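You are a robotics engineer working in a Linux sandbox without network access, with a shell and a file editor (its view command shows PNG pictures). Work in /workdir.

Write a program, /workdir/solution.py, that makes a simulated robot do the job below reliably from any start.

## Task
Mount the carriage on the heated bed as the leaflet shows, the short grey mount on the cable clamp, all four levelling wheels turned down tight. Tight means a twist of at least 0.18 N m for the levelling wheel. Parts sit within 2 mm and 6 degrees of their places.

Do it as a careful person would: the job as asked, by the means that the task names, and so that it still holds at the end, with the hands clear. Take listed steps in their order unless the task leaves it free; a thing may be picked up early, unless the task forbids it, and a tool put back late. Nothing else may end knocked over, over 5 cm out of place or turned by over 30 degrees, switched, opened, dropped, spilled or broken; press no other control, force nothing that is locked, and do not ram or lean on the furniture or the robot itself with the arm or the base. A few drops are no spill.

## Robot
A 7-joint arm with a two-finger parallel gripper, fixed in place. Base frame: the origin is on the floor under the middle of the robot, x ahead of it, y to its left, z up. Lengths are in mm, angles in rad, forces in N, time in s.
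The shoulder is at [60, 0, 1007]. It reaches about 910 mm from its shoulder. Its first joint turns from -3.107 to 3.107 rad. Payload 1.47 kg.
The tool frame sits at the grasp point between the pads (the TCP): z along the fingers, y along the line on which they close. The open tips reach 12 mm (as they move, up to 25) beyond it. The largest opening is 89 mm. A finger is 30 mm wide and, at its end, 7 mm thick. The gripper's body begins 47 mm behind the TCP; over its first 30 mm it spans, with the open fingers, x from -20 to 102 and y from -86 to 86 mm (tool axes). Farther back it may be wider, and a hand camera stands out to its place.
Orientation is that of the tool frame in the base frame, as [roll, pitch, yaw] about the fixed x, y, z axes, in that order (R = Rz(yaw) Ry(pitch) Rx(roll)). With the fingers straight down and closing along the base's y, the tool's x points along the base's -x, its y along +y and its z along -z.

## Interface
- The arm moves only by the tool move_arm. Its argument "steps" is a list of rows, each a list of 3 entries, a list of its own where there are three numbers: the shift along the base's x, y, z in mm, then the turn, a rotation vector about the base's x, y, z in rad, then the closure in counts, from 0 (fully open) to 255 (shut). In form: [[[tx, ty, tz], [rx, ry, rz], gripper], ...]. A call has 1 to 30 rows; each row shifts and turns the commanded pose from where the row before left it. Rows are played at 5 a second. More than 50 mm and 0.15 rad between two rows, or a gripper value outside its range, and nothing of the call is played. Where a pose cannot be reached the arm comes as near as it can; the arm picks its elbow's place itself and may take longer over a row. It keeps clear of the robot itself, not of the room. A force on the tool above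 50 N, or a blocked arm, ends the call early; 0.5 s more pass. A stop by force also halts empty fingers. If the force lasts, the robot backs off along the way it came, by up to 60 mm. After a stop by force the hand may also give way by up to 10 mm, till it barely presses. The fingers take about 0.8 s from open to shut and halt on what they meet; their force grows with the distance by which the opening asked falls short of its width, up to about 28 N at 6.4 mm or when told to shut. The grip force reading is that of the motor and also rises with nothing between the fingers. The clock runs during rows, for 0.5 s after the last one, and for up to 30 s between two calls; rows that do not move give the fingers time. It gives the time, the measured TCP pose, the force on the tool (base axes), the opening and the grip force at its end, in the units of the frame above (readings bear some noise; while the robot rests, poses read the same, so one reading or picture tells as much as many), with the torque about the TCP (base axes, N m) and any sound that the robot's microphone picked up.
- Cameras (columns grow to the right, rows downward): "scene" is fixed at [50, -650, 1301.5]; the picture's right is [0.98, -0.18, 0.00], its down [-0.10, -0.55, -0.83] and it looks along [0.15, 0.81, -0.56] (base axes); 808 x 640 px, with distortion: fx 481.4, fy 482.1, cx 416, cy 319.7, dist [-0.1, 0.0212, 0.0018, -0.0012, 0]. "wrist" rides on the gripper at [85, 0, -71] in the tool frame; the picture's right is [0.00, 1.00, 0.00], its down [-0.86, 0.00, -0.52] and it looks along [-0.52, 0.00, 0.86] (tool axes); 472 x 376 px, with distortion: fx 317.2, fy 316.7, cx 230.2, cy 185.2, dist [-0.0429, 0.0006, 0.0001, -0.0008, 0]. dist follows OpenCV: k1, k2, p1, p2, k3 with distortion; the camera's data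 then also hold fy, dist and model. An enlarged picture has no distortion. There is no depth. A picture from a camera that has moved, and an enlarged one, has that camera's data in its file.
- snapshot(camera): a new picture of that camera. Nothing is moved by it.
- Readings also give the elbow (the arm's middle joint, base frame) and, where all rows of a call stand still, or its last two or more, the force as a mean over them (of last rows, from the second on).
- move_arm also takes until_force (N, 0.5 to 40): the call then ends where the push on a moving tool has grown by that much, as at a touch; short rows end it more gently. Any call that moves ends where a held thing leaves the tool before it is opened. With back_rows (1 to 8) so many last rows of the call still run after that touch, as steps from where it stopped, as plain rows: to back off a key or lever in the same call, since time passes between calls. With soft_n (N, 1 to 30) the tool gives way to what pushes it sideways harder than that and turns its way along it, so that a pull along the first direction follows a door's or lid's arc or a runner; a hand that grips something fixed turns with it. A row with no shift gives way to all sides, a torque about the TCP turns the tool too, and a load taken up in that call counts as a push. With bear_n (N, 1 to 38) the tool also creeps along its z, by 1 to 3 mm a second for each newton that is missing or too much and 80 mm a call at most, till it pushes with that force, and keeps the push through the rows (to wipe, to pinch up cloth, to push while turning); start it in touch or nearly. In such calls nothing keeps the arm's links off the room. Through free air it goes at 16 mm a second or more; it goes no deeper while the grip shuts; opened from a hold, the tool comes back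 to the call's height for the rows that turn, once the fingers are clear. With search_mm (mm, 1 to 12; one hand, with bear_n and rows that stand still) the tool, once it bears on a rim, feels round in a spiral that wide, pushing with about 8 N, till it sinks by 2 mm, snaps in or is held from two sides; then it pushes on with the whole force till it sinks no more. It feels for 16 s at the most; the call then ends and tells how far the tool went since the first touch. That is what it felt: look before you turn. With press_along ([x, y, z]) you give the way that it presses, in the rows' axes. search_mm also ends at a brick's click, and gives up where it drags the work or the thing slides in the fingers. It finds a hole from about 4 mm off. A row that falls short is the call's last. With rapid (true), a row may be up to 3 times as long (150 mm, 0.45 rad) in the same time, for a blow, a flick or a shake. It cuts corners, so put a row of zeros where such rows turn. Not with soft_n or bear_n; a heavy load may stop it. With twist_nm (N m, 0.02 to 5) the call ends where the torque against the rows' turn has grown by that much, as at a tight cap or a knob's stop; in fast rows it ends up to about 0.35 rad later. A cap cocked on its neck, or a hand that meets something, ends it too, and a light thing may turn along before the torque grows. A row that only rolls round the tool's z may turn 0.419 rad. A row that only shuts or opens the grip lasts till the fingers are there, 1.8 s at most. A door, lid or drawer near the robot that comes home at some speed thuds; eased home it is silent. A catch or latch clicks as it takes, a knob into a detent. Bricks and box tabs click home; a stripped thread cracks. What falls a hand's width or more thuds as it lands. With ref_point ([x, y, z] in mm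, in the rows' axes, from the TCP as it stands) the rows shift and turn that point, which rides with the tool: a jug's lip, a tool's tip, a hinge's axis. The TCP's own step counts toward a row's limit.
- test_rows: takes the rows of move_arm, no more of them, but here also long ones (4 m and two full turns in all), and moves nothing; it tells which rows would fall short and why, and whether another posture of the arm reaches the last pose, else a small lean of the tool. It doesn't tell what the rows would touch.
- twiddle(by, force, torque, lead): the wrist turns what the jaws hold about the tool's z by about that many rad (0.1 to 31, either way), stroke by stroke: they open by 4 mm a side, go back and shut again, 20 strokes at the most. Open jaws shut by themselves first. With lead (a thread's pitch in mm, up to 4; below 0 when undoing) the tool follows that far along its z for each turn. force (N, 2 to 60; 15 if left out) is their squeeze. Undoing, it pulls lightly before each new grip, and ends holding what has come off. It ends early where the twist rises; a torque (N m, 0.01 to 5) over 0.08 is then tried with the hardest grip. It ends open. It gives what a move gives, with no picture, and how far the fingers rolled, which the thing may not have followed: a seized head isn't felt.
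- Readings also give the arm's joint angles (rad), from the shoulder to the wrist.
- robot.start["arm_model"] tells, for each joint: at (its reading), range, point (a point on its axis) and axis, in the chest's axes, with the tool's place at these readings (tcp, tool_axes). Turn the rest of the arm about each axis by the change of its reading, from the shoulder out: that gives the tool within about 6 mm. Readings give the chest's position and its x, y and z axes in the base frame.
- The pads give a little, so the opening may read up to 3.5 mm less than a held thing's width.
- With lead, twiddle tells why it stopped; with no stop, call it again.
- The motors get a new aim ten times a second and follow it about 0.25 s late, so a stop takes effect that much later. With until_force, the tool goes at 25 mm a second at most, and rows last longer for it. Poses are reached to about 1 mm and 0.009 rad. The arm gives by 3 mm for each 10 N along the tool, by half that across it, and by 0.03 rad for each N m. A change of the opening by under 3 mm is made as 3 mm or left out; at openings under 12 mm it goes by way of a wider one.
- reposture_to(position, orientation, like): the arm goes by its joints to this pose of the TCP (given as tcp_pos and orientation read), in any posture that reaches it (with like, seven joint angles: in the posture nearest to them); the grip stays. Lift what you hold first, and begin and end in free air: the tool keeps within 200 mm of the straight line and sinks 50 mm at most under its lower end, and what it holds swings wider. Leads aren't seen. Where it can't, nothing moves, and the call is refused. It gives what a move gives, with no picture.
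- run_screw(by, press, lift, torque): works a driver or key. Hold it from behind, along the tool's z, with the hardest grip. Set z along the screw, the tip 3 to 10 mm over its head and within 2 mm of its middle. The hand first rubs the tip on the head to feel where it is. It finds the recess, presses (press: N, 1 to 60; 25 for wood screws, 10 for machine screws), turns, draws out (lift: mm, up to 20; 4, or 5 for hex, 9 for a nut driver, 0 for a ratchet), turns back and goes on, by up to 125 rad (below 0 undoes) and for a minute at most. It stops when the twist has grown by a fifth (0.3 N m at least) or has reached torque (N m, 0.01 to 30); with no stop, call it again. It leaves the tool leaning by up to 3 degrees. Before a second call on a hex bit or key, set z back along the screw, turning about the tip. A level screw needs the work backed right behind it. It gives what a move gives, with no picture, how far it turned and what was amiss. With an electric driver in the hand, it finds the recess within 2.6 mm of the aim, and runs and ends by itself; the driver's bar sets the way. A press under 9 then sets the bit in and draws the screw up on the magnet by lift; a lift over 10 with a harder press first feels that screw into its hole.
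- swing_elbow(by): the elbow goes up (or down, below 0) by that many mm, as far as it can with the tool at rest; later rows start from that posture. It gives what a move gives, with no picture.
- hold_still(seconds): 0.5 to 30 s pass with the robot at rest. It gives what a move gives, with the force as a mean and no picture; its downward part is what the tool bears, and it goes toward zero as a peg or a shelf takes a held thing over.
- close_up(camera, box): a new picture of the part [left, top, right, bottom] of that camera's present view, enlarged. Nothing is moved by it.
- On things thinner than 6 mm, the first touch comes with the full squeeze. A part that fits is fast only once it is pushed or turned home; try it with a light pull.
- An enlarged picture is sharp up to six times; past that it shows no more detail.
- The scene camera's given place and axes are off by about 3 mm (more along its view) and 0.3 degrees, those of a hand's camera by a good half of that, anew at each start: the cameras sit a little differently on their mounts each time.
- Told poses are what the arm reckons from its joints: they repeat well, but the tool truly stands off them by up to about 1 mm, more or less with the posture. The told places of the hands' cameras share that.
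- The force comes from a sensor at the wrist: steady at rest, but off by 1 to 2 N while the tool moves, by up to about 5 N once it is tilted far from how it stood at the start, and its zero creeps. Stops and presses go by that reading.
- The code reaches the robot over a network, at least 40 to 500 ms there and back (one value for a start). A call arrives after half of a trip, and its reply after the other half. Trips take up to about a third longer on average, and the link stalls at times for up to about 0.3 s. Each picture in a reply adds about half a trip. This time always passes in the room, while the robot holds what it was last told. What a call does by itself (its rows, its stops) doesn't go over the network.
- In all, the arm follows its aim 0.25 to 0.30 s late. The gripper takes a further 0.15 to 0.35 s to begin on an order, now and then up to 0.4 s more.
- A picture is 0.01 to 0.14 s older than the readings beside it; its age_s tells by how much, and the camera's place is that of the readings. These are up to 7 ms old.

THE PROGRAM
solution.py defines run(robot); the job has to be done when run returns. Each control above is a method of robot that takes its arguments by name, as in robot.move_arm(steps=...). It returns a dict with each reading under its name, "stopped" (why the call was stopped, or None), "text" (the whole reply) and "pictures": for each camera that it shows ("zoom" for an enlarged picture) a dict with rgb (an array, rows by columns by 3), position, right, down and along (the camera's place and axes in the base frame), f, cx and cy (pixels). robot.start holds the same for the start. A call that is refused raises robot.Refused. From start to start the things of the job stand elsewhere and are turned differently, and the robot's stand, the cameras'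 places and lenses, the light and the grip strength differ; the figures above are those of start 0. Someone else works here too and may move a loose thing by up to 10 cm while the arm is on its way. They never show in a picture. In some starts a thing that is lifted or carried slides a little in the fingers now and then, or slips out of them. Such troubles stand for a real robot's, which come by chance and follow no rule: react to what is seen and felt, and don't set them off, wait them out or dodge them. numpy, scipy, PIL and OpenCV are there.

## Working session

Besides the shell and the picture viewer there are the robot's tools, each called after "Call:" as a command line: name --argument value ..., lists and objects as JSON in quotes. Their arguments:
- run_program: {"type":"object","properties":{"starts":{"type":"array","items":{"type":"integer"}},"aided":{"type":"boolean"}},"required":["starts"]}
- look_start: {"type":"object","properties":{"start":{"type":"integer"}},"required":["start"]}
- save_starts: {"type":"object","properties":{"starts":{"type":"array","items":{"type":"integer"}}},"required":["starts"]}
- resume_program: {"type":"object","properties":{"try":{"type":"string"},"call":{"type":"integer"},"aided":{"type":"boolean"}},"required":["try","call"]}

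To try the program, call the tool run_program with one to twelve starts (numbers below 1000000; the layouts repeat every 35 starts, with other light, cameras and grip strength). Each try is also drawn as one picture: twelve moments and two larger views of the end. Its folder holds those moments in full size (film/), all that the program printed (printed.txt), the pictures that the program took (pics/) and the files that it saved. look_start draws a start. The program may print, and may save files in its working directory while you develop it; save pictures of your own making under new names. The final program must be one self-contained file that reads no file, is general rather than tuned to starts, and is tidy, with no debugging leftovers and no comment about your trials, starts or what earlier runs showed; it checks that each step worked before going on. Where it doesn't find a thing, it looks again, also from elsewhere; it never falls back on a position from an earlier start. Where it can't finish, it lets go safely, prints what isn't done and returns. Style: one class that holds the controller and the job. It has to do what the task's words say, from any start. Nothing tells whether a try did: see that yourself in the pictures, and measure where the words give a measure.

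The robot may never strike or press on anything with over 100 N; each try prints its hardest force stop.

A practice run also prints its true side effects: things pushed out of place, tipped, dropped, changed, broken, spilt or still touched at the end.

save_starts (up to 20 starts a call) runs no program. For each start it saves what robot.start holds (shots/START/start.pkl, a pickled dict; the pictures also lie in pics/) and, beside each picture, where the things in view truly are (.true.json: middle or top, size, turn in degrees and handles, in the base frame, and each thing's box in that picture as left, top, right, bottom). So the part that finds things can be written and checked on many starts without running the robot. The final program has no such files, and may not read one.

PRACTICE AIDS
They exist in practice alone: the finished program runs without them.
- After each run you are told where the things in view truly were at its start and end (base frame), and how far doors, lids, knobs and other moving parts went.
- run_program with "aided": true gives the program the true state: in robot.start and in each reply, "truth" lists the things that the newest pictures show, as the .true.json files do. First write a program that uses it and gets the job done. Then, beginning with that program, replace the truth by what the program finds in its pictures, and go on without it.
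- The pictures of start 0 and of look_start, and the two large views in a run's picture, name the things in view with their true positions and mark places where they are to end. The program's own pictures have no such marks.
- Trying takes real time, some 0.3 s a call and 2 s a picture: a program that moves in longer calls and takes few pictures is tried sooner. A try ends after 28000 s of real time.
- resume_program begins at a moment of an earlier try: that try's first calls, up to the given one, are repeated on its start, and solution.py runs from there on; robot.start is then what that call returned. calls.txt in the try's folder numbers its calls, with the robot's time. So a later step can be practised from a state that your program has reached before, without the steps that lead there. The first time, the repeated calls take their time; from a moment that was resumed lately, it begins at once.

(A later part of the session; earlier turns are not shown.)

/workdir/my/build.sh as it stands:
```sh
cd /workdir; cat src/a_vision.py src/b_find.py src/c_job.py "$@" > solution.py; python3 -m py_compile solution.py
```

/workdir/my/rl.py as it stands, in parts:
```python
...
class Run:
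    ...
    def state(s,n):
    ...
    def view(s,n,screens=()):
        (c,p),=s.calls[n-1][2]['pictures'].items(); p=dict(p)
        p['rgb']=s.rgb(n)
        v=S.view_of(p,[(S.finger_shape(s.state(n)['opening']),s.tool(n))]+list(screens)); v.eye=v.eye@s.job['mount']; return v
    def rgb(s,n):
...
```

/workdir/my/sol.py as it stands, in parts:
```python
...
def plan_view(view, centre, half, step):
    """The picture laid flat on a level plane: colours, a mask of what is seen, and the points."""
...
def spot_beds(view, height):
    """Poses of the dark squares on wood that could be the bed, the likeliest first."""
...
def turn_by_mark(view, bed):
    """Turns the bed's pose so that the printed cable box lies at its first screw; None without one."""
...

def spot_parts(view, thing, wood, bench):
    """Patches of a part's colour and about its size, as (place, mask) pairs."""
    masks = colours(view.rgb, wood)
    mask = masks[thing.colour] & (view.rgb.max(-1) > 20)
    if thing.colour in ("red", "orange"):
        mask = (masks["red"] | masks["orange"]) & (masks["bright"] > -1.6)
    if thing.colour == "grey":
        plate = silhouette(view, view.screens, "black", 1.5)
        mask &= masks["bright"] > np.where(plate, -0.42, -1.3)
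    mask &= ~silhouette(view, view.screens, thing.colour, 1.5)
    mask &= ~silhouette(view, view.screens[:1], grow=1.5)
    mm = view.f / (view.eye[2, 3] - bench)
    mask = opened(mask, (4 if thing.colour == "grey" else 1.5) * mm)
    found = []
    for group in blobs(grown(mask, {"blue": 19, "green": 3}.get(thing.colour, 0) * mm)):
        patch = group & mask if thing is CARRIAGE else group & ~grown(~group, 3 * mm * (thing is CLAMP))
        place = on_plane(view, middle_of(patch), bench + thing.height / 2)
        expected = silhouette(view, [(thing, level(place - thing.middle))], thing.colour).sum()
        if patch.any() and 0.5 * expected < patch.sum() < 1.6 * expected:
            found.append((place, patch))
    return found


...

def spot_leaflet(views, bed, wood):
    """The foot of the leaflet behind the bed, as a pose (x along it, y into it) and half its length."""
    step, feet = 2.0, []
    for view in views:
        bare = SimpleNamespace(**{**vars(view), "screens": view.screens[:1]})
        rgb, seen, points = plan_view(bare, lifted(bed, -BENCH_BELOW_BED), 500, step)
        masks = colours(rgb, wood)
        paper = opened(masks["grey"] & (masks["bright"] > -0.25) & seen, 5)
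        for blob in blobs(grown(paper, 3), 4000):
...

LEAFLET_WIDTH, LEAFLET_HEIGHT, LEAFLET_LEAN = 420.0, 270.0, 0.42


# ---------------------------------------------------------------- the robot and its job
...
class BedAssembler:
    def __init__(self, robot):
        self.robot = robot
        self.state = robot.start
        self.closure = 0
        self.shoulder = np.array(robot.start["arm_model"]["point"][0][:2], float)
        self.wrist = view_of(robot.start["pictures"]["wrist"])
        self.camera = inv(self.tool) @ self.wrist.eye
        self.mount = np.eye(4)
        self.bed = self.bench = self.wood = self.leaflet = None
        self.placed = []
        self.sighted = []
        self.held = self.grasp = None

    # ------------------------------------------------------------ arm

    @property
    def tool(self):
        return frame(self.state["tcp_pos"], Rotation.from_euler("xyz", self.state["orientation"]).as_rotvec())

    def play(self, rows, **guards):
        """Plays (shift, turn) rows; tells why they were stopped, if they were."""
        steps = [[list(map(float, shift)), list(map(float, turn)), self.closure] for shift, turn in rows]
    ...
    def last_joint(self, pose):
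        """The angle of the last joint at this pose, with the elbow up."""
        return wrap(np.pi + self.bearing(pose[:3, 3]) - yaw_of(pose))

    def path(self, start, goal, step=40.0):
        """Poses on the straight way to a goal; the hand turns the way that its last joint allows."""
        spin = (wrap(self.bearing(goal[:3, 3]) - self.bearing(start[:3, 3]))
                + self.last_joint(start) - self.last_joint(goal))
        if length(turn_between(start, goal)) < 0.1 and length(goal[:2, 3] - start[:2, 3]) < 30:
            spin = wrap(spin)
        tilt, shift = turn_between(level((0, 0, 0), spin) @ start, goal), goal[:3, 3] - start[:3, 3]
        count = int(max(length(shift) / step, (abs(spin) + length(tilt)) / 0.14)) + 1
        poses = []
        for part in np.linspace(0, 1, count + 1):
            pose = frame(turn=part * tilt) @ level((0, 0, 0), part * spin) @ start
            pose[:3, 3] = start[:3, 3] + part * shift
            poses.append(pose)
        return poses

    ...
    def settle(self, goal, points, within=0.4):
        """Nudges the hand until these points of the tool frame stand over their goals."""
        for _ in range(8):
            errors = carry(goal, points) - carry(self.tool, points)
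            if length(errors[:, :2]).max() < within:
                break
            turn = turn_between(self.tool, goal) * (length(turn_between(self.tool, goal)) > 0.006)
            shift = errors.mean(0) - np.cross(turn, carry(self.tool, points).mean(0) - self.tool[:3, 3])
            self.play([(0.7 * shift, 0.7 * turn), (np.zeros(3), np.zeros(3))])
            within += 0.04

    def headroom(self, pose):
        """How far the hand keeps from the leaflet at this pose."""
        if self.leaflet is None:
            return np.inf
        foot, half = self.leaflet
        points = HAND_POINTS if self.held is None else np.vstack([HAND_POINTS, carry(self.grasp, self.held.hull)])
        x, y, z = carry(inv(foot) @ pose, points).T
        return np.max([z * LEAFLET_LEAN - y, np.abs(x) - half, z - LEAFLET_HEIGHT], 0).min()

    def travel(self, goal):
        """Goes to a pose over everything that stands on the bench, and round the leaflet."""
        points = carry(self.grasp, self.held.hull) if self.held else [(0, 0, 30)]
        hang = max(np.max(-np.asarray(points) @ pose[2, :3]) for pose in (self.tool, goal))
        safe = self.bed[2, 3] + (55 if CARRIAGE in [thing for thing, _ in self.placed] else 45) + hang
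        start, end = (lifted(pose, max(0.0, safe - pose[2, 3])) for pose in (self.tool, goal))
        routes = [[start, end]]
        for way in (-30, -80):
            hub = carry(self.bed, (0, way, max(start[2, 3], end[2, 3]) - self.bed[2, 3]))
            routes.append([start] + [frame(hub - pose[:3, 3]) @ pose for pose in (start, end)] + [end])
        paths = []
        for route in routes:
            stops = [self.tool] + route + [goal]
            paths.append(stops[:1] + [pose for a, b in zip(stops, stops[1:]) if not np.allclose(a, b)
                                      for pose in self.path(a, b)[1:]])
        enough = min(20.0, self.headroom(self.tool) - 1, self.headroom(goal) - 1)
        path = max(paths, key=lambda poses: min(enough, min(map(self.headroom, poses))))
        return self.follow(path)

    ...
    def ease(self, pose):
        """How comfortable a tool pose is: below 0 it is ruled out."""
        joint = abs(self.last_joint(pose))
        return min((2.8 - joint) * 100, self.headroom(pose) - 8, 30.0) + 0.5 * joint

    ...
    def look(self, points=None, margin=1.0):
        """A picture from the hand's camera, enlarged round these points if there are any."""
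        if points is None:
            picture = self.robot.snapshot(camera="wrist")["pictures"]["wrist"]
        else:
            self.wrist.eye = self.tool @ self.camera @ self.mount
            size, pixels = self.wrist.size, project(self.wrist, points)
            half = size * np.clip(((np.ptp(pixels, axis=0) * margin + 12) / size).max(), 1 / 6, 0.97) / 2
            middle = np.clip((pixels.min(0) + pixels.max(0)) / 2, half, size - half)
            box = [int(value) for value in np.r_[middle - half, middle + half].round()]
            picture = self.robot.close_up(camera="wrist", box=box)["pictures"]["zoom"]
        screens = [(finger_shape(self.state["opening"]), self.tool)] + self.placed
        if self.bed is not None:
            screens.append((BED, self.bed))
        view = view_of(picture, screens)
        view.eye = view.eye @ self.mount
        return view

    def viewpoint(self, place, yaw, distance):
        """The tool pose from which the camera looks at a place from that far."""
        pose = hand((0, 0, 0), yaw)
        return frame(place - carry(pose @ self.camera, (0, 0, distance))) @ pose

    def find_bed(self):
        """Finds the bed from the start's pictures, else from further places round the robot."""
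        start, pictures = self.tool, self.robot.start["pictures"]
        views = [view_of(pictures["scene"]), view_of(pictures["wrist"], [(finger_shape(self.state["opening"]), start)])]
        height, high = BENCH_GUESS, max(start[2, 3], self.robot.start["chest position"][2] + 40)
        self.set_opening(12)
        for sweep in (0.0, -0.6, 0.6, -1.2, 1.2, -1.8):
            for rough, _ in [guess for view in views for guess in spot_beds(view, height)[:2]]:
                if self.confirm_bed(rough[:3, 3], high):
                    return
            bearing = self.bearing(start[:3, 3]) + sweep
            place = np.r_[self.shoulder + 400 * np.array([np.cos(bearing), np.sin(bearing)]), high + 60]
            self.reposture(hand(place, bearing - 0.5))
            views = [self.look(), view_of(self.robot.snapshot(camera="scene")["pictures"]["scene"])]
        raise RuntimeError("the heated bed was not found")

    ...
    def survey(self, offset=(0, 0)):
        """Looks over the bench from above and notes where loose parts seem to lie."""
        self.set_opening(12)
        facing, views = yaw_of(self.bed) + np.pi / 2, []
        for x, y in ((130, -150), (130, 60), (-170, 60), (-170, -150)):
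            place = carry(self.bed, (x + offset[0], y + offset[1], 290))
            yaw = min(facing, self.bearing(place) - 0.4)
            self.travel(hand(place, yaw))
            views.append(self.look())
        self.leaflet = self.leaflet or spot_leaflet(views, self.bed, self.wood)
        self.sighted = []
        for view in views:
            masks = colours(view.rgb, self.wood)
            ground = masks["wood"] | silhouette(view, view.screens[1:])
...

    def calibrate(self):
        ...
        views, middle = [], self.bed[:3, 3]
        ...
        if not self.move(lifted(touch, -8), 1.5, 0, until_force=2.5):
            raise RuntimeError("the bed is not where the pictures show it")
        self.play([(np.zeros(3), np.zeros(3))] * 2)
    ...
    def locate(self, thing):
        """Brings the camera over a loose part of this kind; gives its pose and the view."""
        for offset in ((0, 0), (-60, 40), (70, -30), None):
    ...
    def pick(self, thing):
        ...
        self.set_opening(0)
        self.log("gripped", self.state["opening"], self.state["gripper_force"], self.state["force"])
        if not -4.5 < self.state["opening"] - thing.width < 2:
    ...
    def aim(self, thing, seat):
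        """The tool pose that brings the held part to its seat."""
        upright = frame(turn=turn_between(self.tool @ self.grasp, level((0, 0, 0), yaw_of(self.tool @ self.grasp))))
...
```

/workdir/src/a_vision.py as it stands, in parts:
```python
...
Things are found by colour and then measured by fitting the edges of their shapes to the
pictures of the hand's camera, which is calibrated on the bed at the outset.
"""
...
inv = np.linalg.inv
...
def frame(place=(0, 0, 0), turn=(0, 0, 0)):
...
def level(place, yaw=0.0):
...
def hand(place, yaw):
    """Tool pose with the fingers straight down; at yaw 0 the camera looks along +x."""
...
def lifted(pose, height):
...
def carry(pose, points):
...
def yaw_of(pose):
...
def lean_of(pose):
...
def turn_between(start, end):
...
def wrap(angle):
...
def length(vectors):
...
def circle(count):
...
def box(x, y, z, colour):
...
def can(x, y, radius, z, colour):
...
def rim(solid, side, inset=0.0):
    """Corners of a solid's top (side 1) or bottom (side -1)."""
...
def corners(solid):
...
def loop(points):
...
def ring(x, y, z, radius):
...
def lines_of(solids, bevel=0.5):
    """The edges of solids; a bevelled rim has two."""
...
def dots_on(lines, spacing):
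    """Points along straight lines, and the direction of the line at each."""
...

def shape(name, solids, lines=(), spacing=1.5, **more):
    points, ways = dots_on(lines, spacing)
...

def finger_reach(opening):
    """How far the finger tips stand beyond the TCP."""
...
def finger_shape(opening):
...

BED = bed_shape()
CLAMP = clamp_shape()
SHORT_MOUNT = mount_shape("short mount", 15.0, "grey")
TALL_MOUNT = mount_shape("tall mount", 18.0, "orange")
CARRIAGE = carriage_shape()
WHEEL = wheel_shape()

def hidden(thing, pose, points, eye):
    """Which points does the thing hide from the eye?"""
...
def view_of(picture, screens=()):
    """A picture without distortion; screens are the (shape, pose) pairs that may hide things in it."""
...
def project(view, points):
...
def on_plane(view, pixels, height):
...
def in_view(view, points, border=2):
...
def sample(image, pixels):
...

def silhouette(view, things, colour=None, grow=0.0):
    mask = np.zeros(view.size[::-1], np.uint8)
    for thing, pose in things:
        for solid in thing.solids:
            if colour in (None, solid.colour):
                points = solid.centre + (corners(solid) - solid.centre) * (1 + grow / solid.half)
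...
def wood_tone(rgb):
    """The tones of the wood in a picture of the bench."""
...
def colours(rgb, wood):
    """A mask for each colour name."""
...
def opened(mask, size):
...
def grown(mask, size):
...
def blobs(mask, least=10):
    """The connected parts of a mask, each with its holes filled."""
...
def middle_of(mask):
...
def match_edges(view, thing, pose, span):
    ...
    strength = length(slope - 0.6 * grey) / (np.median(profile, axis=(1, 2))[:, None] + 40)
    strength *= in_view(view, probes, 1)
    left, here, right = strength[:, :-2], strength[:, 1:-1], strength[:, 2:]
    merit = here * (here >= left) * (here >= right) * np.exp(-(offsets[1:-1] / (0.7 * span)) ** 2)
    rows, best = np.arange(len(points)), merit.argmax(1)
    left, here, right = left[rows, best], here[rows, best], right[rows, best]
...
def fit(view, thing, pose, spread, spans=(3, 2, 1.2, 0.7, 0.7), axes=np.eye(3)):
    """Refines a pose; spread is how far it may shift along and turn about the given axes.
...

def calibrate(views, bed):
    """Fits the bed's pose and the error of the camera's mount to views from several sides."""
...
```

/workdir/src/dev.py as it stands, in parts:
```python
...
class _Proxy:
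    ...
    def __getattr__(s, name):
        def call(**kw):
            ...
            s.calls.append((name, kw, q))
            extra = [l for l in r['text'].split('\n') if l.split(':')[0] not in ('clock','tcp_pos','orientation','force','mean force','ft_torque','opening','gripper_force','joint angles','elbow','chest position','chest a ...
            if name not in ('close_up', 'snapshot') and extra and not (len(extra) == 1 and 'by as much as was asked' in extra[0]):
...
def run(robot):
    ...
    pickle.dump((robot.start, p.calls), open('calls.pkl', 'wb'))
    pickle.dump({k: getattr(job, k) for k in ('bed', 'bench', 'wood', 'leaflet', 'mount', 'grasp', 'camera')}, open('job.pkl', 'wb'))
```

```bash
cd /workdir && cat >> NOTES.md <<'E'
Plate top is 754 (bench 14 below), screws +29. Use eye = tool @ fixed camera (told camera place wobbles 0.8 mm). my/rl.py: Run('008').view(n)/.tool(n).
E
cp -r src my/src_v1 && python3 - <<'E'
s=open('src/a_vision.py').read()
a=s.index('def shape('); b=s.index('def finger_reach')
s=s[:a]+'''def shape(name, solids, lines=(), spacing=1.5, smooth=(), **more):
    """A thing's solids and edges; the smooth solids also show their flanks as edges."""
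    points, ways = dots_on(lines, spacing)
    hull = np.vstack([corners(solid) for solid in solids])
    return SimpleNamespace(name=name, solids=solids, points=points, ways=ways, spacing=spacing, smooth=smooth,
                           hull=hull, middle=(hull.min(0) + hull.max(0)) / 2, **more)


def part(name, solids, lines, colour, grip, width, rests, gap=12.0, holes=((0, 0, 0),), phases=(0.0,), **more):
    """A loose part, with its origin on its underside.

    The finger tips take it at grip, across its width, opened by gap more. It may come to rest
    turned by any of rests; phases are the turns about its axis that look different.
    """
    return shape(name, solids, lines, colour=colour, grip=np.array(grip, float), width=width, rests=rests,
                 gap=gap, holes=np.array(holes, float), phases=phases, round=len(holes) == 1, **more)


SCREWS = np.array([[-68.0, 54, 0], [-68, -54, 0], [68, -54, 0], [68, 54, 0]])
SCREW_TOP = 29.0
PITCH = 0.8
BENCH_BELOW_BED = 14.0
PLATE = 81.5
BOARD = 97.5
CABLE_MARK = np.array([[-76.0, 43, 0], [-76, 65, 0], [-21, 65, 0], [-21, 43, 0]])
LEAFLET_WIDTH, LEAFLET_HEIGHT, LEAFLET_LEAN = 420.0, 270.0, 0.42


def bed_shape():
    """The bed in its holder; the origin is the middle of its top, and y points to the leaflet."""
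    plate = box((-PLATE, PLATE), (-PLATE, PLATE), (-4, 0), "black")
    solids = [plate, box((-BOARD, BOARD), (-BOARD, BOARD), (-BENCH_BELOW_BED, -4), "wood")]
    for side in (-1, 1):
        across = sorted((83.5 * side, 94.5 * side))
        solids += [box((-25, 25), across, (-4, 2), "grey"), box(across, (-25, 25), (-4, 2), "grey")]
    solids += [can(x, y, 2.5, (0, SCREW_TOP - 1), "grey") for x, y, _ in SCREWS]
    return shape("heated bed", solids, loop(rim(plate, 1)), 2.5)


def screw_shape():
    solids = [can(0, 0, 2.5, (SCREW_TOP - 8, SCREW_TOP - 1), "grey")]
    return shape("screw", solids, ring(0, 0, SCREW_TOP, 1.5) + loop(rim(solids[0], 1)), 0.6, solids)


def clamp_shape():
    solids = [box((-9, 22), (-9, 9), (0, 3), "green"), box((22, 46), (-9, 9), (0, 13), "green")]
    lines = lines_of(solids) + ring(0, 0, 3, 3.1) + ring(34, 0, 13, 3) + ring(0, 0, 0, 3.1) + ring(34, 0, 0, 3)
    lines += [(np.array([x, -9, 13.3]), np.array([x, 9, 13.3])) for x in (24.5, 27.5, 40.5, 43.5)]
    return part("cable clamp", solids, lines, "green", (31, 0, 3), 18.0, holes=[(0, 0, 0), (34, 0, 0)],
                rests=[(quarter * np.pi / 2, 0, 0) for quarter in range(4)])


def mount_shape(name, height, colour):
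    solids = [can(0, 0, 8, (0, height), colour)]
    lines = lines_of(solids) + ring(0, 0, height, 3.5) + ring(0, 0, 0, 3.5)
    return part(name, solids, lines, colour, (0, 0, 4), 16.0, smooth=solids,
                rests=[(0, lean, 0) for lean in (0, 0.4, np.pi / 2)])


def carriage_shape():
    solids = [box((-44, 44), (-44, 44), (0, 3), "grey"), box((-6, 6), (-17, 17), (3, 21), "black")]
    for side in (-1, 1):
        solids += [box((-78, 78), sorted((44 * side, 64 * side)), (0, 3), "grey"),
                   box(sorted((17 * side, 41 * side)), (-24, 24), (3, 23), "blue")]
    lines = lines_of(solids[2:]) + loop(rim(solids[0], 1))
    for x, y, _ in SCREWS:
        lines += ring(x, y, 3, 3.2)
    return part("carriage", solids, lines, "blue", (0, 0, 6), 82.0, gap=7.0, holes=SCREWS, spacing=3.0,
                rests=[(0, 0, 0)])


def wheel_shape():
    solids = [can(0, 0, 17.2, (4, 12.6), "red"), can(0, 0, 6, (0, 4), "red")]
    teeth = circle(80) * np.tile([18.9, 18.9, 17.3, 17.3], 20)[:, None]
    lines = loop(teeth * 0.985 + (0, 0, 12.8)) + loop(teeth + (0, 0, 4.2))
    lines += ring(0, 0, 13, 3.3) + ring(0, 0, 0, 3.3) + ring(0, 0, 0, 6)
    return part("levelling wheel", solids, lines, "red", (0, 0, 3), 38.0, phases=np.arange(4) * np.pi / 40,
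                rests=[(0, lean, 0) for lean in (0, 0.35, np.pi / 2, np.pi - 0.35, np.pi)])


'''+s[b:]
s=s.replace('BED = bed_shape()\n','BED = bed_shape()\nSCREW = screw_shape()\n')
s=s.replace('''    strength *= in_view(view, probes, 1)
''','''    strength *= in_view(view, probes, 1)
    if thing is BED:
        strength *= grey[..., 0] > 0
''')
s=s.replace('''def silhouette(view, things, colour=None, grow=0.0):
''','''def silhouette(view, things, shades=None, grow=0.0):
    """What the (shape, pose) pairs cover in a picture, or only their solids of some colours."""
''').replace('if colour in (None, solid.colour):','if shades is None or solid.colour in shades:')
s=s.replace('''def calibrate(views, bed):''','''def best_fit(view, thing, poses, spread, **options):
    return max((fit(view, thing, pose, spread, **options) for pose in poses), key=lambda found: found[1])


def phases_of(thing, pose):
    return [pose @ level((0, 0, 0), phase) for phase in thing.phases]


def calibrate(views, bed):''')
s=s.replace('''def hidden(thing''','''def surface_under(things, points, floor):
    """The height of the upright (shape, pose) pairs, or of the floor, at some places."""
    heights = np.full(len(points), floor)
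    for thing, pose in things:
        local = carry(inv(pose), points)
        for solid in thing.solids:
            offsets = np.abs(local - solid.centre)[:, :2] / (solid.half[:2] + 1)
            inside = (length(offsets) if solid.round else offsets.max(1)) < 1
            heights[inside] = np.maximum(heights[inside], pose[2, 3] + solid.centre[2] + solid.half[2])
    return heights


def hidden(thing''')
open('src/a_vision.py','w').write(s)

s=open('src/b_find.py').read()
a=s.index('def spot_parts'); b=s.index('def spot_leaflet')
s=s[:a]+'''def part_mask(view, thing, wood):
    """The pixels that have a part's colour and do not belong to something already known."""
    masks = colours(view.rgb, wood)
    shades = ("red", "orange") if thing.colour in ("red", "orange") else (thing.colour,)
    mask = np.any([masks[shade] for shade in shades], 0) & (view.rgb.max(-1) > 20)
    if thing.colour == "grey":
        mask &= masks["bright"] > np.where(silhouette(view, view.screens, ["black"], 1.5), -0.42, -1.3)
    return mask & ~silhouette(view, view.screens, shades, 1.5) & ~silhouette(view, view.screens[:1], grow=1.5)


def spot_parts(view, thing, wood, bench):
    """Patches of a part's colour and roughly its size, as (place, mask, misfit in size) triples."""
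    mm = view.f / (view.eye[2, 3] - bench)
    mask = opened(part_mask(view, thing, wood), (4 if thing.colour == "grey" else 1.5) * mm)
    found = []
    for group in blobs(grown(mask, {"blue": 19, "green": 3}.get(thing.colour, 0) * mm)):
        patch = group & mask if thing is CARRIAGE else group & ~grown(~group, 3 * mm * (thing is CLAMP))
        place = on_plane(view, middle_of(patch), bench + thing.middle[2])
        expected = silhouette(view, [(thing, level(place - thing.middle))], [thing.colour]).sum()
        if patch.any() and 0.35 * expected < patch.sum() < (2.4 if thing is WHEEL else 5) * expected:
            found.append((place, patch, abs(np.log(patch.sum() / expected))))
    return found


def overlay(drawn, patch):
    """The shift in pixels that best lays a silhouette on a patch, and how well they then agree."""
    halo = grown(drawn, 3) & ~drawn
    left, top, width, height = cv2.boundingRect((drawn | halo).astype(np.uint8))
    stamp = (drawn / drawn.sum() - 0.8 * halo / max(halo.sum(), 1))[top:top + height, left:left + width]
    x, y, across, down = cv2.boundingRect(patch.astype(np.uint8))
    field = np.pad(patch[y:y + down, x:x + across], ((height, height), (width, width)))
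    _, score, _, corner = cv2.minMaxLoc(cv2.matchTemplate(field.astype(np.float32), stamp.astype(np.float32), cv2.TM_CCORR))
    return np.array([x - width - left, y - height - top]) + corner, score


def resting_poses(view, thing, patch, floor):
    """For each way in which a part may lie on a floor, the poses that best explain a patch, with their scores."""
    target, found = middle_of(patch), []
    for rest in thing.rests:
        trials = []
        for yaw in [0.0] if thing.round and abs(np.sin(length(rest))) < 0.01 else np.arange(0, 2 * np.pi, 0.16):
            pose = level((0, 0, 0), yaw) @ frame(turn=rest)
            pose = lifted(pose, floor - carry(pose, thing.hull)[:, 2].min())
            middle = carry(pose, thing.middle)
            place = on_plane(view, target, middle[2])
            drawn = silhouette(view, [(thing, frame(place - middle) @ pose)], [thing.colour])
            if drawn.any():
                shift, score = overlay(drawn, patch)
                trials.append((score, frame(on_plane(view, target + shift, middle[2]) - middle) @ pose))
        found += sorted(trials, key=lambda trial: -trial[0])[:4 if thing is CARRIAGE else 2]
    return found


def colour_share(view, thing, pose, wood):
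    """How much of a part at this pose has the part's colour in the picture."""
    drawn = silhouette(view, [(thing, pose)], [thing.colour]) & ~silhouette(view, view.screens[:1])
    masks = colours(view.rgb, wood)
    right = masks["red"] | masks["orange"] if thing.colour in ("red", "orange") else masks[thing.colour]
    return (right & drawn).sum() / max(drawn.sum(), 1)


'''+s[b:]
s=s[:s.index('\n\nLEAFLET_WIDTH, LEAFLET_HEIGHT')]
open('src/b_find.py','w').write(s)

s=open('src/c_job.py').read()
head=s[:s.index('    # ------------------------------------------------------------ arm')]
open('my/c_old.py','w').write(s)
E
cat > src/c_job.py <<'E'


# ---------------------------------------------------------------- the robot and its job

STEPS = [(CLAMP, SCREWS[0]), (SHORT_MOUNT, SCREWS[0] + (0, 0, 3)), *[(TALL_MOUNT, screw) for screw in SCREWS[1:]],
         (CARRIAGE, np.array([0.0, 0, 18])), *[(WHEEL, screw + (0, 0, 21)) for screw in SCREWS]]
TIGHT = 0.18
FULL_OPENING = 88.8
SHUT = 255
STILL = (np.zeros(3), np.zeros(3))
USUAL_BED_HEIGHT = 750.0
STROKE_END = 2.5
HAND_POINTS = np.array([(x, side * y, z) for side in (-1, 1) for x, y, z in (
    (-20, 86, -47), (20, 86, -47), (-20, 55, 5), (20, 55, 5), (-45, 60, -90), (45, 60, -90),
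    (108, 28, -47), (120, 28, -80), (-60, 50, -160), (60, 50, -160))], float)


class BedAssembler:
    """The arm's controller and the job. A step that goes wrong raises RuntimeError and is tried anew."""

    def __init__(self, robot):
        self.robot = robot
        self.troubles = (RuntimeError, robot.Refused)
        self.state = robot.start
        self.closure = 0
        self.shoulder = np.array(robot.start["arm_model"]["point"][0][:2], float)
        self.wrist = view_of(robot.start["pictures"]["wrist"])
        self.camera = inv(self.tool) @ self.wrist.eye
        self.bed = self.wood = self.leaflet = None
        self.placed = []        # mounted parts, with their poses on the bed
        self.sighted = []       # places where loose parts seem to lie, the likeliest first
        self.vacated = []       # places on the bench from which parts were taken
        self.failed_grips = []
        self.held = self.grasp = self.held_width = None

    # ------------------------------------------------------------ arm

    @property
    def tool(self):
        return frame(self.state["tcp_pos"], Rotation.from_euler("xyz", self.state["orientation"]).as_rotvec())

    @property
    def bench(self):
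        return self.bed[2, 3] - BENCH_BELOW_BED

    @property
    def assembly(self):
        return [] if self.bed is None else [(BED, self.bed)] + [(thing, self.bed @ seat) for thing, seat in self.placed]

    def play(self, rows, **guards):
        """Plays (shift, turn) rows; tells whether a guard stopped them."""
        steps = [[list(map(float, shift)), list(map(float, turn)), self.closure] for shift, turn in rows]
        for first in range(0, len(steps), 30):
            self.state = self.robot.move_arm(steps=steps[first:first + 30], **guards)
            if self.held and self.state["opening"] < self.held_width - 4:
                raise RuntimeError(f"the {self.held.name} slipped out of the fingers")
            if self.state["stopped"]:
                if not guards:
                    raise RuntimeError(self.state["stopped"])
                return True
        return False

    def set_opening(self, opening):
        closure = int(np.clip(round((FULL_OPENING - opening) / 0.35), 0, SHUT)) if opening else SHUT
        if closure != self.closure:
            self.closure = closure
            self.play([STILL] * 3)

    def bearing(self, place):
        return np.arctan2(place[1] - self.shoulder[1], place[0] - self.shoulder[0])

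    def last_joint(self, pose):
        """The angle of the last joint at this pose, with the elbow up."""
        return wrap(np.pi + self.bearing(pose[:3, 3]) - yaw_of(pose))

    def path(self, start, goal, step=40.0):
        """Poses on the straight way to a goal; the hand turns the way that its last joint allows."""
        spin = (wrap(self.bearing(goal[:3, 3]) - self.bearing(start[:3, 3]))
                + self.last_joint(start) - self.last_joint(goal))
        if length(turn_between(start, goal)) < 0.1 and length(goal[:2, 3] - start[:2, 3]) < 30:
            spin = wrap(spin)
        tilt, shift = turn_between(level((0, 0, 0), spin) @ start, goal), goal[:3, 3] - start[:3, 3]
        count = int(max(length(shift) / step, (abs(spin) + length(tilt)) / 0.14)) + 1
        poses = []
        for share in np.linspace(0, 1, count + 1):
            pose = level((0, 0, 0), (share - 1) * spin) @ frame(turn=share * tilt) @ level((0, 0, 0), spin) @ start
            pose[:3, 3] = start[:3, 3] + share * shift
            poses.append(pose)
        return poses

    def follow(self, poses, rest=2, **guards):
        rows = [(b[:3, 3] - a[:3, 3], turn_between(a, b)) for a, b in zip(poses, poses[1:])]
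        return self.play(rows + [STILL] * rest, **guards)

    def move(self, goal, step=40.0, rest=2, **guards):
        return self.follow(self.path(self.tool, goal, step), rest, **guards)

    def settle(self, goal, points, within):
        """Nudges the hand until these points of the tool frame stand over their goals."""
        for _ in range(8):
            errors = carry(goal, points) - carry(self.tool, points)
            if length(errors[:, :2]).max() < within:
                break
            turn = turn_between(self.tool, goal) * (length(turn_between(self.tool, goal)) > 0.006)
            shift = errors.mean(0) - np.cross(turn, carry(self.tool, points).mean(0) - self.tool[:3, 3])
            self.play([(0.5 * shift, 0.6 * turn), STILL])
            within += 0.05

    def headroom(self, pose):
        """How far the hand keeps from the leaflet at this pose."""
        if self.leaflet is None:
            return np.inf
        foot, half = self.leaflet
        points = HAND_POINTS if self.held is None else np.vstack([HAND_POINTS, carry(self.grasp, self.held.hull)])
        x, y, z = carry(inv(foot) @ pose, points).T
        return np.max([z * LEAFLET_LEAN - y, np.abs(x) - half, z - LEAFLET_HEIGHT], 0).min()

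    def travel(self, goal):
        """Goes to a pose over everything that stands on the bench, and round the leaflet."""
        points = [(x, y, 26) for x in (-15, 15) for y in (-25, 25)]
        if self.held:
            points = np.vstack([points, carry(self.grasp, self.held.hull)])
        hang = max(np.max(-np.asarray(points) @ pose[2, :3]) for pose in (self.tool, goal))
        safe = self.bed[2, 3] + (55 if CARRIAGE in [thing for thing, _ in self.placed] else 43) + hang
        start, end = (lifted(pose, max(0.0, safe - pose[2, 3])) for pose in (self.tool, goal))
        routes = [[start, end]]
        for way in (-30, -80):
            hub = carry(self.bed, (0, way, max(start[2, 3], end[2, 3]) - self.bed[2, 3]))
            routes.append([start] + [frame(hub - pose[:3, 3]) @ pose for pose in (start, end)] + [end])
        paths = []
        for route in routes:
            stops = [self.tool] + route + [goal]
            paths.append(stops[:1] + [pose for a, b in zip(stops, stops[1:]) if not np.allclose(a, b)
                                      for pose in self.path(a, b)[1:]])
        enough = min(20.0, self.headroom(self.tool) - 1, self.headroom(goal) - 1)
        self.follow(max(paths, key=lambda poses: min(enough, min(map(self.headroom, poses)))))
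        if length(self.tool[:3, 3] - goal[:3, 3]) > 6 or length(turn_between(self.tool, goal)) > 0.06:
            raise RuntimeError("the arm fell short of its goal")

    def reposture(self, goal):
        """Goes to a pose in free air and arrives there with the elbow up."""
        place = goal[:3, 3]
        self.state = self.robot.reposture_to(
            position=place.tolist(), orientation=Rotation.from_matrix(goal[:3, :3]).as_euler("xyz").tolist(),
            like=[float(self.bearing(place)), 0.0, 0.0, 1.9, 0.0, 1.2, float(self.last_joint(goal))])
        self.play([STILL] * 2)

    def raise_elbow(self):
        """Undoes the sideways drift of the elbow, high over the near side of the bed."""
        if abs(self.state["joint angles"][2]) > 0.7:
            place = carry(self.bed, (0, -60, 190))
            self.travel(hand(place, self.easy_yaw(place)))
            self.reposture(self.tool)

    def ease(self, pose):
        """How comfortable a tool pose is: below 0 it is ruled out."""
        joint = abs(self.last_joint(pose))
        return min((2.8 - joint) * 100, self.headroom(pose) - 8, 30.0)

    def easy_yaw(self, place, joint=None):
        """A comfortable yaw at a place, with the last joint near a given angle or else near its present one."""
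        joint = self.last_joint(self.tool) if joint is None else joint
        poses = [hand(place, self.bearing(place) + np.pi - angle) for angle in np.arange(-2.5, 2.51, 0.1)]
        return yaw_of(max(poses, key=lambda pose: self.ease(pose) - abs(self.last_joint(pose) - joint)))

    # ------------------------------------------------------------ looking

    def look(self, points=None, margin=1.0):
        """A picture from the hand's camera, enlarged round these points if there are any."""
        self.wrist.eye = self.tool @ self.camera
        if points is None:
            picture = self.robot.snapshot(camera="wrist")["pictures"]["wrist"]
        else:
            size, pixels = self.wrist.size, project(self.wrist, points)
            half = size * np.clip(((np.ptp(pixels, axis=0) * margin + 12) / size).max(), 1 / 6, 0.97) / 2
            middle = np.clip((pixels.min(0) + pixels.max(0)) / 2, half, size - half)
            limits = [int(value) for value in np.r_[middle - half, middle + half].round()]
            picture = self.robot.close_up(camera="wrist", box=limits)["pictures"]["zoom"]
        view = view_of(picture, [(finger_shape(self.state["opening"]), self.tool)] + self.assembly)
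        view.eye = self.wrist.eye
        return view

    def viewpoint(self, place, yaw, distance):
        """The tool pose from which the camera looks at a place from that far."""
        pose = hand((0, 0, 0), yaw)
        return frame(place - carry(pose @ self.camera, (0, 0, distance))) @ pose

    def face(self, place, distance):
        self.travel(self.viewpoint(place, self.easy_yaw(place + (0, 0, distance - 110)), distance))

    def find_bed(self):
        """Finds the bed from the start's pictures, else from further places round the robot."""
        start, pictures = self.tool, self.robot.start["pictures"]
        views = [view_of(pictures["scene"]), view_of(pictures["wrist"], [(finger_shape(self.state["opening"]), start)])]
        high = max(start[2, 3], self.robot.start["chest position"][2] + 40)
        self.set_opening(12)
        for sweep in (0.0, -0.6, 0.6, -1.2, 1.2, -1.8):
            for rough, _ in [guess for view in views for guess in spot_beds(view, USUAL_BED_HEIGHT)[:2]]:
                if self.confirm_bed(rough[:3, 3], high):
                    return
            bearing = self.bearing(start[:3, 3]) + sweep
            place = np.r_[self.shoulder + 400 * np.array([np.cos(bearing), np.sin(bearing)]), high + 60]
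            self.reposture(hand(place, bearing - 0.5))
            views = [self.look(), view_of(self.robot.snapshot(camera="scene")["pictures"]["scene"])]
        raise RuntimeError("the heated bed was not found")

    def confirm_bed(self, place, high):
        if not 300 < length(place[:2] - self.shoulder) < 850:
            return False
        goal = self.viewpoint(place, self.bearing(place) - 0.7, 250)
        self.reposture(lifted(goal, high - goal[2, 3]))
        view = self.look()
        for _, bed in spot_beds(view, place[2])[:2]:
            bed, _ = fit(view, BED, bed, (20, 20, 20, 1e-4, 1e-4, 0.2), (14, 9, 6, 4, 3))
            close = self.look(carry(bed, BED.hull))
            bed, quality = fit(close, BED, bed, (9, 9, 9, 1e-4, 1e-4, 0.1), (5, 3, 2, 1.5))
            bed = turn_by_mark(close, bed)
            if quality > 0.5 and bed is not None:
                self.bed, self.wood = bed, wood_tone(view.rgb)
                return True
        return False

    def survey(self, offset=(0, 0)):
        """Looks over the bench from above and notes where loose parts seem to lie."""
        self.set_opening(12)
        facing, views = yaw_of(self.bed) + np.pi / 2, []
        for x, y in ((130, -150), (130, 60), (-170, 60), (-170, -150)):
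            place = carry(self.bed, (x + offset[0], y + offset[1], 290))
            place[:2] = self.shoulder + (place[:2] - self.shoulder) * np.clip(
                length(place[:2] - self.shoulder), 280, 700) / length(place[:2] - self.shoulder)
            self.travel(hand(place, min(facing, self.bearing(place) - 0.4)))
            views.append(self.look())
        self.leaflet = self.leaflet or spot_leaflet(views, self.bed, self.wood)
        entries = []
        for view in views:
            ground = colours(view.rgb, self.wood)["wood"] | silhouette(view, view.screens[1:])
            for thing in (CLAMP, SHORT_MOUNT, TALL_MOUNT, CARRIAGE, WHEEL):
                for place, patch, misfit in spot_parts(view, thing, self.wood, self.bench):
                    reach = 22 if thing is CARRIAGE else 3
                    merit = ground[grown(patch, reach + 6) & ~grown(patch, reach)].mean() + 0.5 * (thing is CARRIAGE)
                    if merit > 0.5 and length(place[:2] - self.shoulder) < 870 and self.before_leaflet(place):
                        entries.append((merit - misfit - 0.7 * self.near_bed(place, 0), thing, place))
        self.sighted = [entry[1:] for entry in sorted(entries, key=lambda entry: -entry[0])]
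        self.log("survey", [(round(float(m), 2), t.name[:5], *p[:2].round().astype(int).tolist()) for m, t, p in sorted(entries, key=lambda entry: -entry[0])])

    def near_bed(self, place, margin):
        return np.abs(carry(inv(self.bed), place)[:2]).max() < BOARD + margin

    def before_leaflet(self, place):
        if self.leaflet is None:
            return True
        x, y, _ = carry(inv(self.leaflet[0]), place)
        return y < 5 or abs(x) > self.leaflet[1] + max(0.0, y)

    def calibrate(self):
        """Measures the bed and the camera's mount from four sides, and their height by a light touch."""
        views, middle = [], self.bed[:3, 3]
        for side in (0.5, 2.0, 3.6, 5.4):
            goal = self.viewpoint(middle, self.bearing(middle) - side, 230)
            self.travel(lifted(goal, max(0.0, 20 - self.headroom(goal)) / LEAFLET_LEAN))
            for corner in rim(BED.solids[0], 1):
                views.append(self.look(carry(self.bed, 0.9 * corner + 22 * circle(8))))
        self.bed, mount = calibrate(views, self.bed)
        self.camera = self.camera @ mount
        self.set_opening(8)
        place = self.bed[:3, 3] + (0, 0, finger_reach(8))
        touch = hand(place, self.easy_yaw(place))
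        self.travel(lifted(touch, 10))
        if not self.move(lifted(touch, -8), 1.5, 0, until_force=2.5):
            raise RuntimeError("the bed is not where the pictures show it")
        self.play([STILL] * 2)
        error = self.tool[2, 3] - place[2]
        self.bed = lifted(self.bed, error)
        self.camera = frame((0, 0, -error)) @ self.camera
        self.log("bed", self.bed[:3, 3], yaw_of(self.bed), "camera", self.camera[:3, 3], mount[:3, 3], error)

    def track_bed(self, place):
        """Measures the bed anew round one of its places, as it has some play in its holder."""
        view = self.look(carry(self.bed, place * (1, 1, 0) + (55 if place[0] else 130) * circle(8)))
        if self.held:
            view.screens.append((self.held, self.tool @ self.grasp))
        view.screens = [screen for screen in view.screens if screen[0] is not BED]
        bed, quality = fit(view, BED, self.bed, (2, 2, 0.05, 1e-4, 1e-4, 0.02), (4, 3, 2, 1.2, 0.7))
        self.log("track", carry(bed, place) - carry(self.bed, place), float(yaw_of(bed)) * 57.3, quality)
        if quality > 0.5:
            self.bed = level(bed[:3, 3], yaw_of(bed))

    def measure(self, thing, place):
        """The pose of the loose part nearest to a place, or None, and the wide view that shows it."""
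        wide = self.look()
        spots = spot_parts(wide, thing, self.wood, self.bench)
        for spot, patch, _ in sorted(spots, key=lambda spot: length(spot[0] - place) + 60 * spot[2])[:3]:
            if not self.before_leaflet(spot):
                continue
            floors = {self.bench}
            if self.near_bed(spot, 50):
                ray = np.array([on_plane(wide, middle_of(patch), self.bench + thing.middle[2] + rise) for rise in range(60)])
                heights = surface_under(self.assembly, ray, self.bench)
                floors |= set(heights[np.abs(heights - self.bench - np.arange(60)) < 4])
                if thing is CARRIAGE:
                    floors |= {self.bed[2, 3] + 18, self.bed[2, 3] + SCREW_TOP}
            trials = [trial for floor in floors for trial in resting_poses(wide, thing, patch, floor)]
            best = max(trials, key=lambda trial: trial[0])
            if best[0] < 0.4:
                continue
            close = self.look(carry(best[1], thing.hull), 1.5)
            found = []
            for score, pose in trials:
                if score > best[0] - 0.2:
                    flat = abs(np.sin(2 * lean_of(pose))) < 0.01
                    for loose in [True] * (not flat or self.near_bed(spot, length(thing.hull).max())) + [False] * flat:
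                        spread = (5, 5, 5, 0.25, 0.25, 0.2) if loose else (5, 5, 0.4, 1e-3, 1e-3, 0.2)
                        fitted, quality = best_fit(close, thing, phases_of(thing, pose), spread, spans=(4, 3, 2, 1.2, 0.7, 0.7))
                        found.append((quality + 0.5 * score - 0.08 * loose + 0.04 * (lean_of(pose) < 0.01), quality, fitted))
            _, quality, pose = max(found, key=lambda entry: entry[0])
            share = colour_share(close, thing, pose, self.wood)
            self.log("measure", thing.name, pose[:3, 3], "lean", lean_of(pose), "q", quality, "share", share, "score", best[0],
                     [(round(float(f[0]), 2), round(float(lean_of(f[2])), 2)) for f in sorted(found, key=lambda e: -e[0])[:4]])
            if quality > 0.5 and share > 0.55:
                return pose, wide
        return None, wide

    def locate(self, thing):
        """Brings the camera over a loose part of this kind; gives its pose and the view."""
        self.set_opening(12)
        self.raise_elbow()
        for offset in ((0, 0), (-70, 40), (80, -40), None):
            for _ in range(8):
                place = next((place for kind, place in self.sighted if kind is thing), None)
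                if place is None:
                    break
                self.sighted = [entry for entry in self.sighted if entry[0] is not thing or length(entry[1] - place) > 18]
                self.face(place, 270 if thing is CARRIAGE else 210)
                pose, view = self.measure(thing, place)
                if pose is not None:
                    middle = carry(pose, thing.middle)
                    self.sighted = [(thing, middle)] + [entry for entry in self.sighted if length(entry[1] - middle) > 18]
                    if length(middle - place) > 40:
                        self.sighted.append((thing, place))
                    return pose, view
            if offset is not None:
                self.survey(offset)
        raise LookupError(f"no loose {thing.name} was found")

    def height_on(self, thing, place):
        """How far above its seat a part sits on its screws; infinite if it is not seen there."""
        self.track_bed(place)
        seat, clear = self.bed @ frame(place), SCREW_TOP - place[2]
        view = self.look(np.vstack([carry(lifted(seat, rise), thing.hull) for rise in (0, clear / 2)]), 1.2)
        poses = [pose for rise in np.arange(0, clear, 3) for pose in phases_of(thing, lifted(seat, rise))]
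        pose, quality = best_fit(view, thing, poses, (0.5, 0.5, 3, 0.01, 0.01, 0.1))
        offset = carry(inv(seat), pose[:3, 3])
        share = colour_share(view, thing, pose, self.wood)
        self.log("height", thing.name, offset, turn_between(seat, pose), quality, share)
        good = quality > 0.5 and share > 0.55 and length(offset[:2]) < 2 and lean_of(pose) < 0.08
        return offset[2] if good else np.inf

    # ------------------------------------------------------------ handling

    def obstacles(self, view, thing, pose):
        """Points on top of all that stands near a part and is higher than its foot."""
        middle = carry(pose, thing.middle)
        rgb, seen, points = plan_view(view, level((*middle[:2], self.bench)), 100, 2.0)
        own = sample(silhouette(view, [(thing, pose)], grow=3).astype(np.float32), project(view, points)) > 0
        clutter = opened(~colours(rgb, self.wood)["wood"] & seen & ~own, 3).ravel()
        points = points.reshape(-1, 3)
        points[:, 2] = np.maximum(surface_under(self.assembly, points, self.bench), self.bench + 13 * clutter)
        return points[points[:, 2] > carry(pose, thing.hull)[:, 2].min() + 2.5]

    def room(self, goal, opening, obstacles):
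        """How far the fingers keep from the obstacles and, if they lean, from the bench."""
        fingers, local = finger_shape(opening), carry(inv(goal), obstacles)
        gaps = [(np.abs(local - solid.centre) - solid.half).max(1).min(initial=20.0) for solid in fingers.solids]
        lowest = carry(goal, fingers.hull)[:, 2].min() - self.bench
        return min(gaps + [lowest if lowest < 0 else 20.0])

    def upright_grips(self, thing, pose):
        """Tool poses that take a part from above, as it is to be mounted."""
        if lean_of(pose) < 0.08:
            pose = level(pose[:3, 3], yaw_of(pose))
        yaws = np.arange(0, 2 * np.pi, 0.1) if thing.round else np.array([0, np.pi]) + (thing is CARRIAGE) * np.pi / 2
        return [pose @ hand(thing.grip + (0, 0, finger_reach(thing.width)), yaw) for yaw in yaws]

    def righting_grips(self, thing, pose, width):
        """Tool poses that take a fallen part near a corner of the pads, its top toward the camera."""
        top, flat = pose[:3, 2], lean_of(pose) > 2.9
        if not thing.round:
            top = np.cross(pose[:3, 0], (0, 0, 1)) * np.sign(np.cross(pose[:3, 0], (0, 0, 1)) @ top + 1e-9)
        turns = np.arange(0, 2 * np.pi, 0.2) if flat and thing.round else [0.0]
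        if flat and not thing.round or thing in (SHORT_MOUNT, TALL_MOUNT) and lean_of(pose) > 1.3:
            turns = [0.0, np.pi]
        tilt = 0.45 if thing is WHEEL else 0.15
        side = 9.0 if thing is WHEEL and lean_of(pose) > 2.3 else -7.0
        middle = carry(pose, thing.middle)
        height = middle[2] - carry(pose, thing.hull)[:, 2].min()
        depth = min(8.0, (height - 1.2 - (15 - side) * np.sin(tilt)) / np.cos(tilt))
        return [hand(middle, np.arctan2(-top[1], -top[0]) + turn) @ frame(turn=(0, -tilt, 0))
                @ frame((-side, 0, depth - finger_reach(width))) for turn in turns]

    def pick(self, thing):
        """Takes a loose part; tells whether it is held upright."""
        pose, view = self.locate(thing)
        upright = lean_of(pose) < 0.55
        width = thing.width if upright or thing.round else np.ptp(thing.hull[:, 0])
        obstacles = self.obstacles(view, thing, pose)

        def merit(goal):
            room = min(self.room(goal, width + thing.gap, obstacles), 8.0)
            again = sum(length(turn_between(goal, failed)) < 0.5 for failed in self.failed_grips)
            turn = abs(self.last_joint(goal) - self.last_joint(self.tool))
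            return min(self.ease(goal), 10 + 2.5 * room) + 0.1 * self.ease(goal) - 0.3 * turn - 8 * again

        goal = max(self.upright_grips(thing, pose) if upright else self.righting_grips(thing, pose, width), key=merit)
        tight = self.room(goal, width + thing.gap, obstacles) < 2
        self.set_opening(width + (min(thing.gap, 6.0) if tight else thing.gap))
        self.travel(goal @ frame((0, 0, -75 if thing is CARRIAGE else -35)))
        seen, quality = fit(self.look(carry(pose, thing.hull), 1.4), thing, pose, (3, 3, 0.3, 0.005, 0.005, 0.1))
        self.log("again", seen[:3, 3] - pose[:3, 3], quality, "headroom", self.headroom(goal), "j7", self.last_joint(goal), "room", self.room(goal, width + thing.gap, obstacles))
        if quality < 0.45:
            raise RuntimeError(f"the {thing.name} is no longer where it was")
        shift = frame(carry(seen, thing.middle) - carry(pose, thing.middle))
        goal = (shift if thing.round else seen @ inv(pose)) @ goal
        above = goal @ frame((0, 0, -2 * thing.middle[2] - 3))
        self.move(above, rest=0)
        self.settle(above, np.array([[0, 0, 25.0]]), 0.7)
        self.failed_grips.append(goal)
        if self.move(frame(goal[:3, 3] - above[:3, 3]) @ self.tool, 4, 0, until_force=4):
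            if length(self.tool[:3, 3] - goal[:3, 3]) > 3:
                raise RuntimeError(f"the fingers met something on their way to the {thing.name}")
        self.set_opening(0)
        self.log("gripped", self.state["opening"], self.state["gripper_force"], self.state["force"])
        if not -4.5 < self.state["opening"] - width < 2:
            raise RuntimeError(f"the fingers missed the {thing.name}")
        view = self.look(carry(seen, thing.hull), 1.4)
        pose, quality = fit(view, thing, seen, (3, 3, 0.3, 0.005, 0.005, 0.1))
        self.log("in hand", (inv(self.tool) @ pose)[:3, 3], quality)
        if quality < 0.4:
            raise RuntimeError(f"the {thing.name} is not seen in the fingers")
        self.failed_grips.pop()
        self.sighted.pop(0)
        if not self.near_bed(pose[:3, 3], 10):
            self.vacated.append((carry(pose, thing.middle), self.tool))
        self.held, self.grasp, self.held_width = thing, inv(self.tool) @ pose, self.state["opening"]
        return upright

    def check_grasp(self):
        """Measures the held part anew, since it may have slid in the fingers; gives the view."""
        thing, axes = self.held, self.tool[:3, :3]
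        pose = self.tool @ self.grasp
        view = self.look(carry(pose, thing.hull), 1.7)
        seen, quality = fit(view, thing, pose, (1, 1, 0.1, 0.003, 0.003, 0.02), axes=axes)
        moved = length(carry(seen, thing.hull) - carry(pose, thing.hull)).max()
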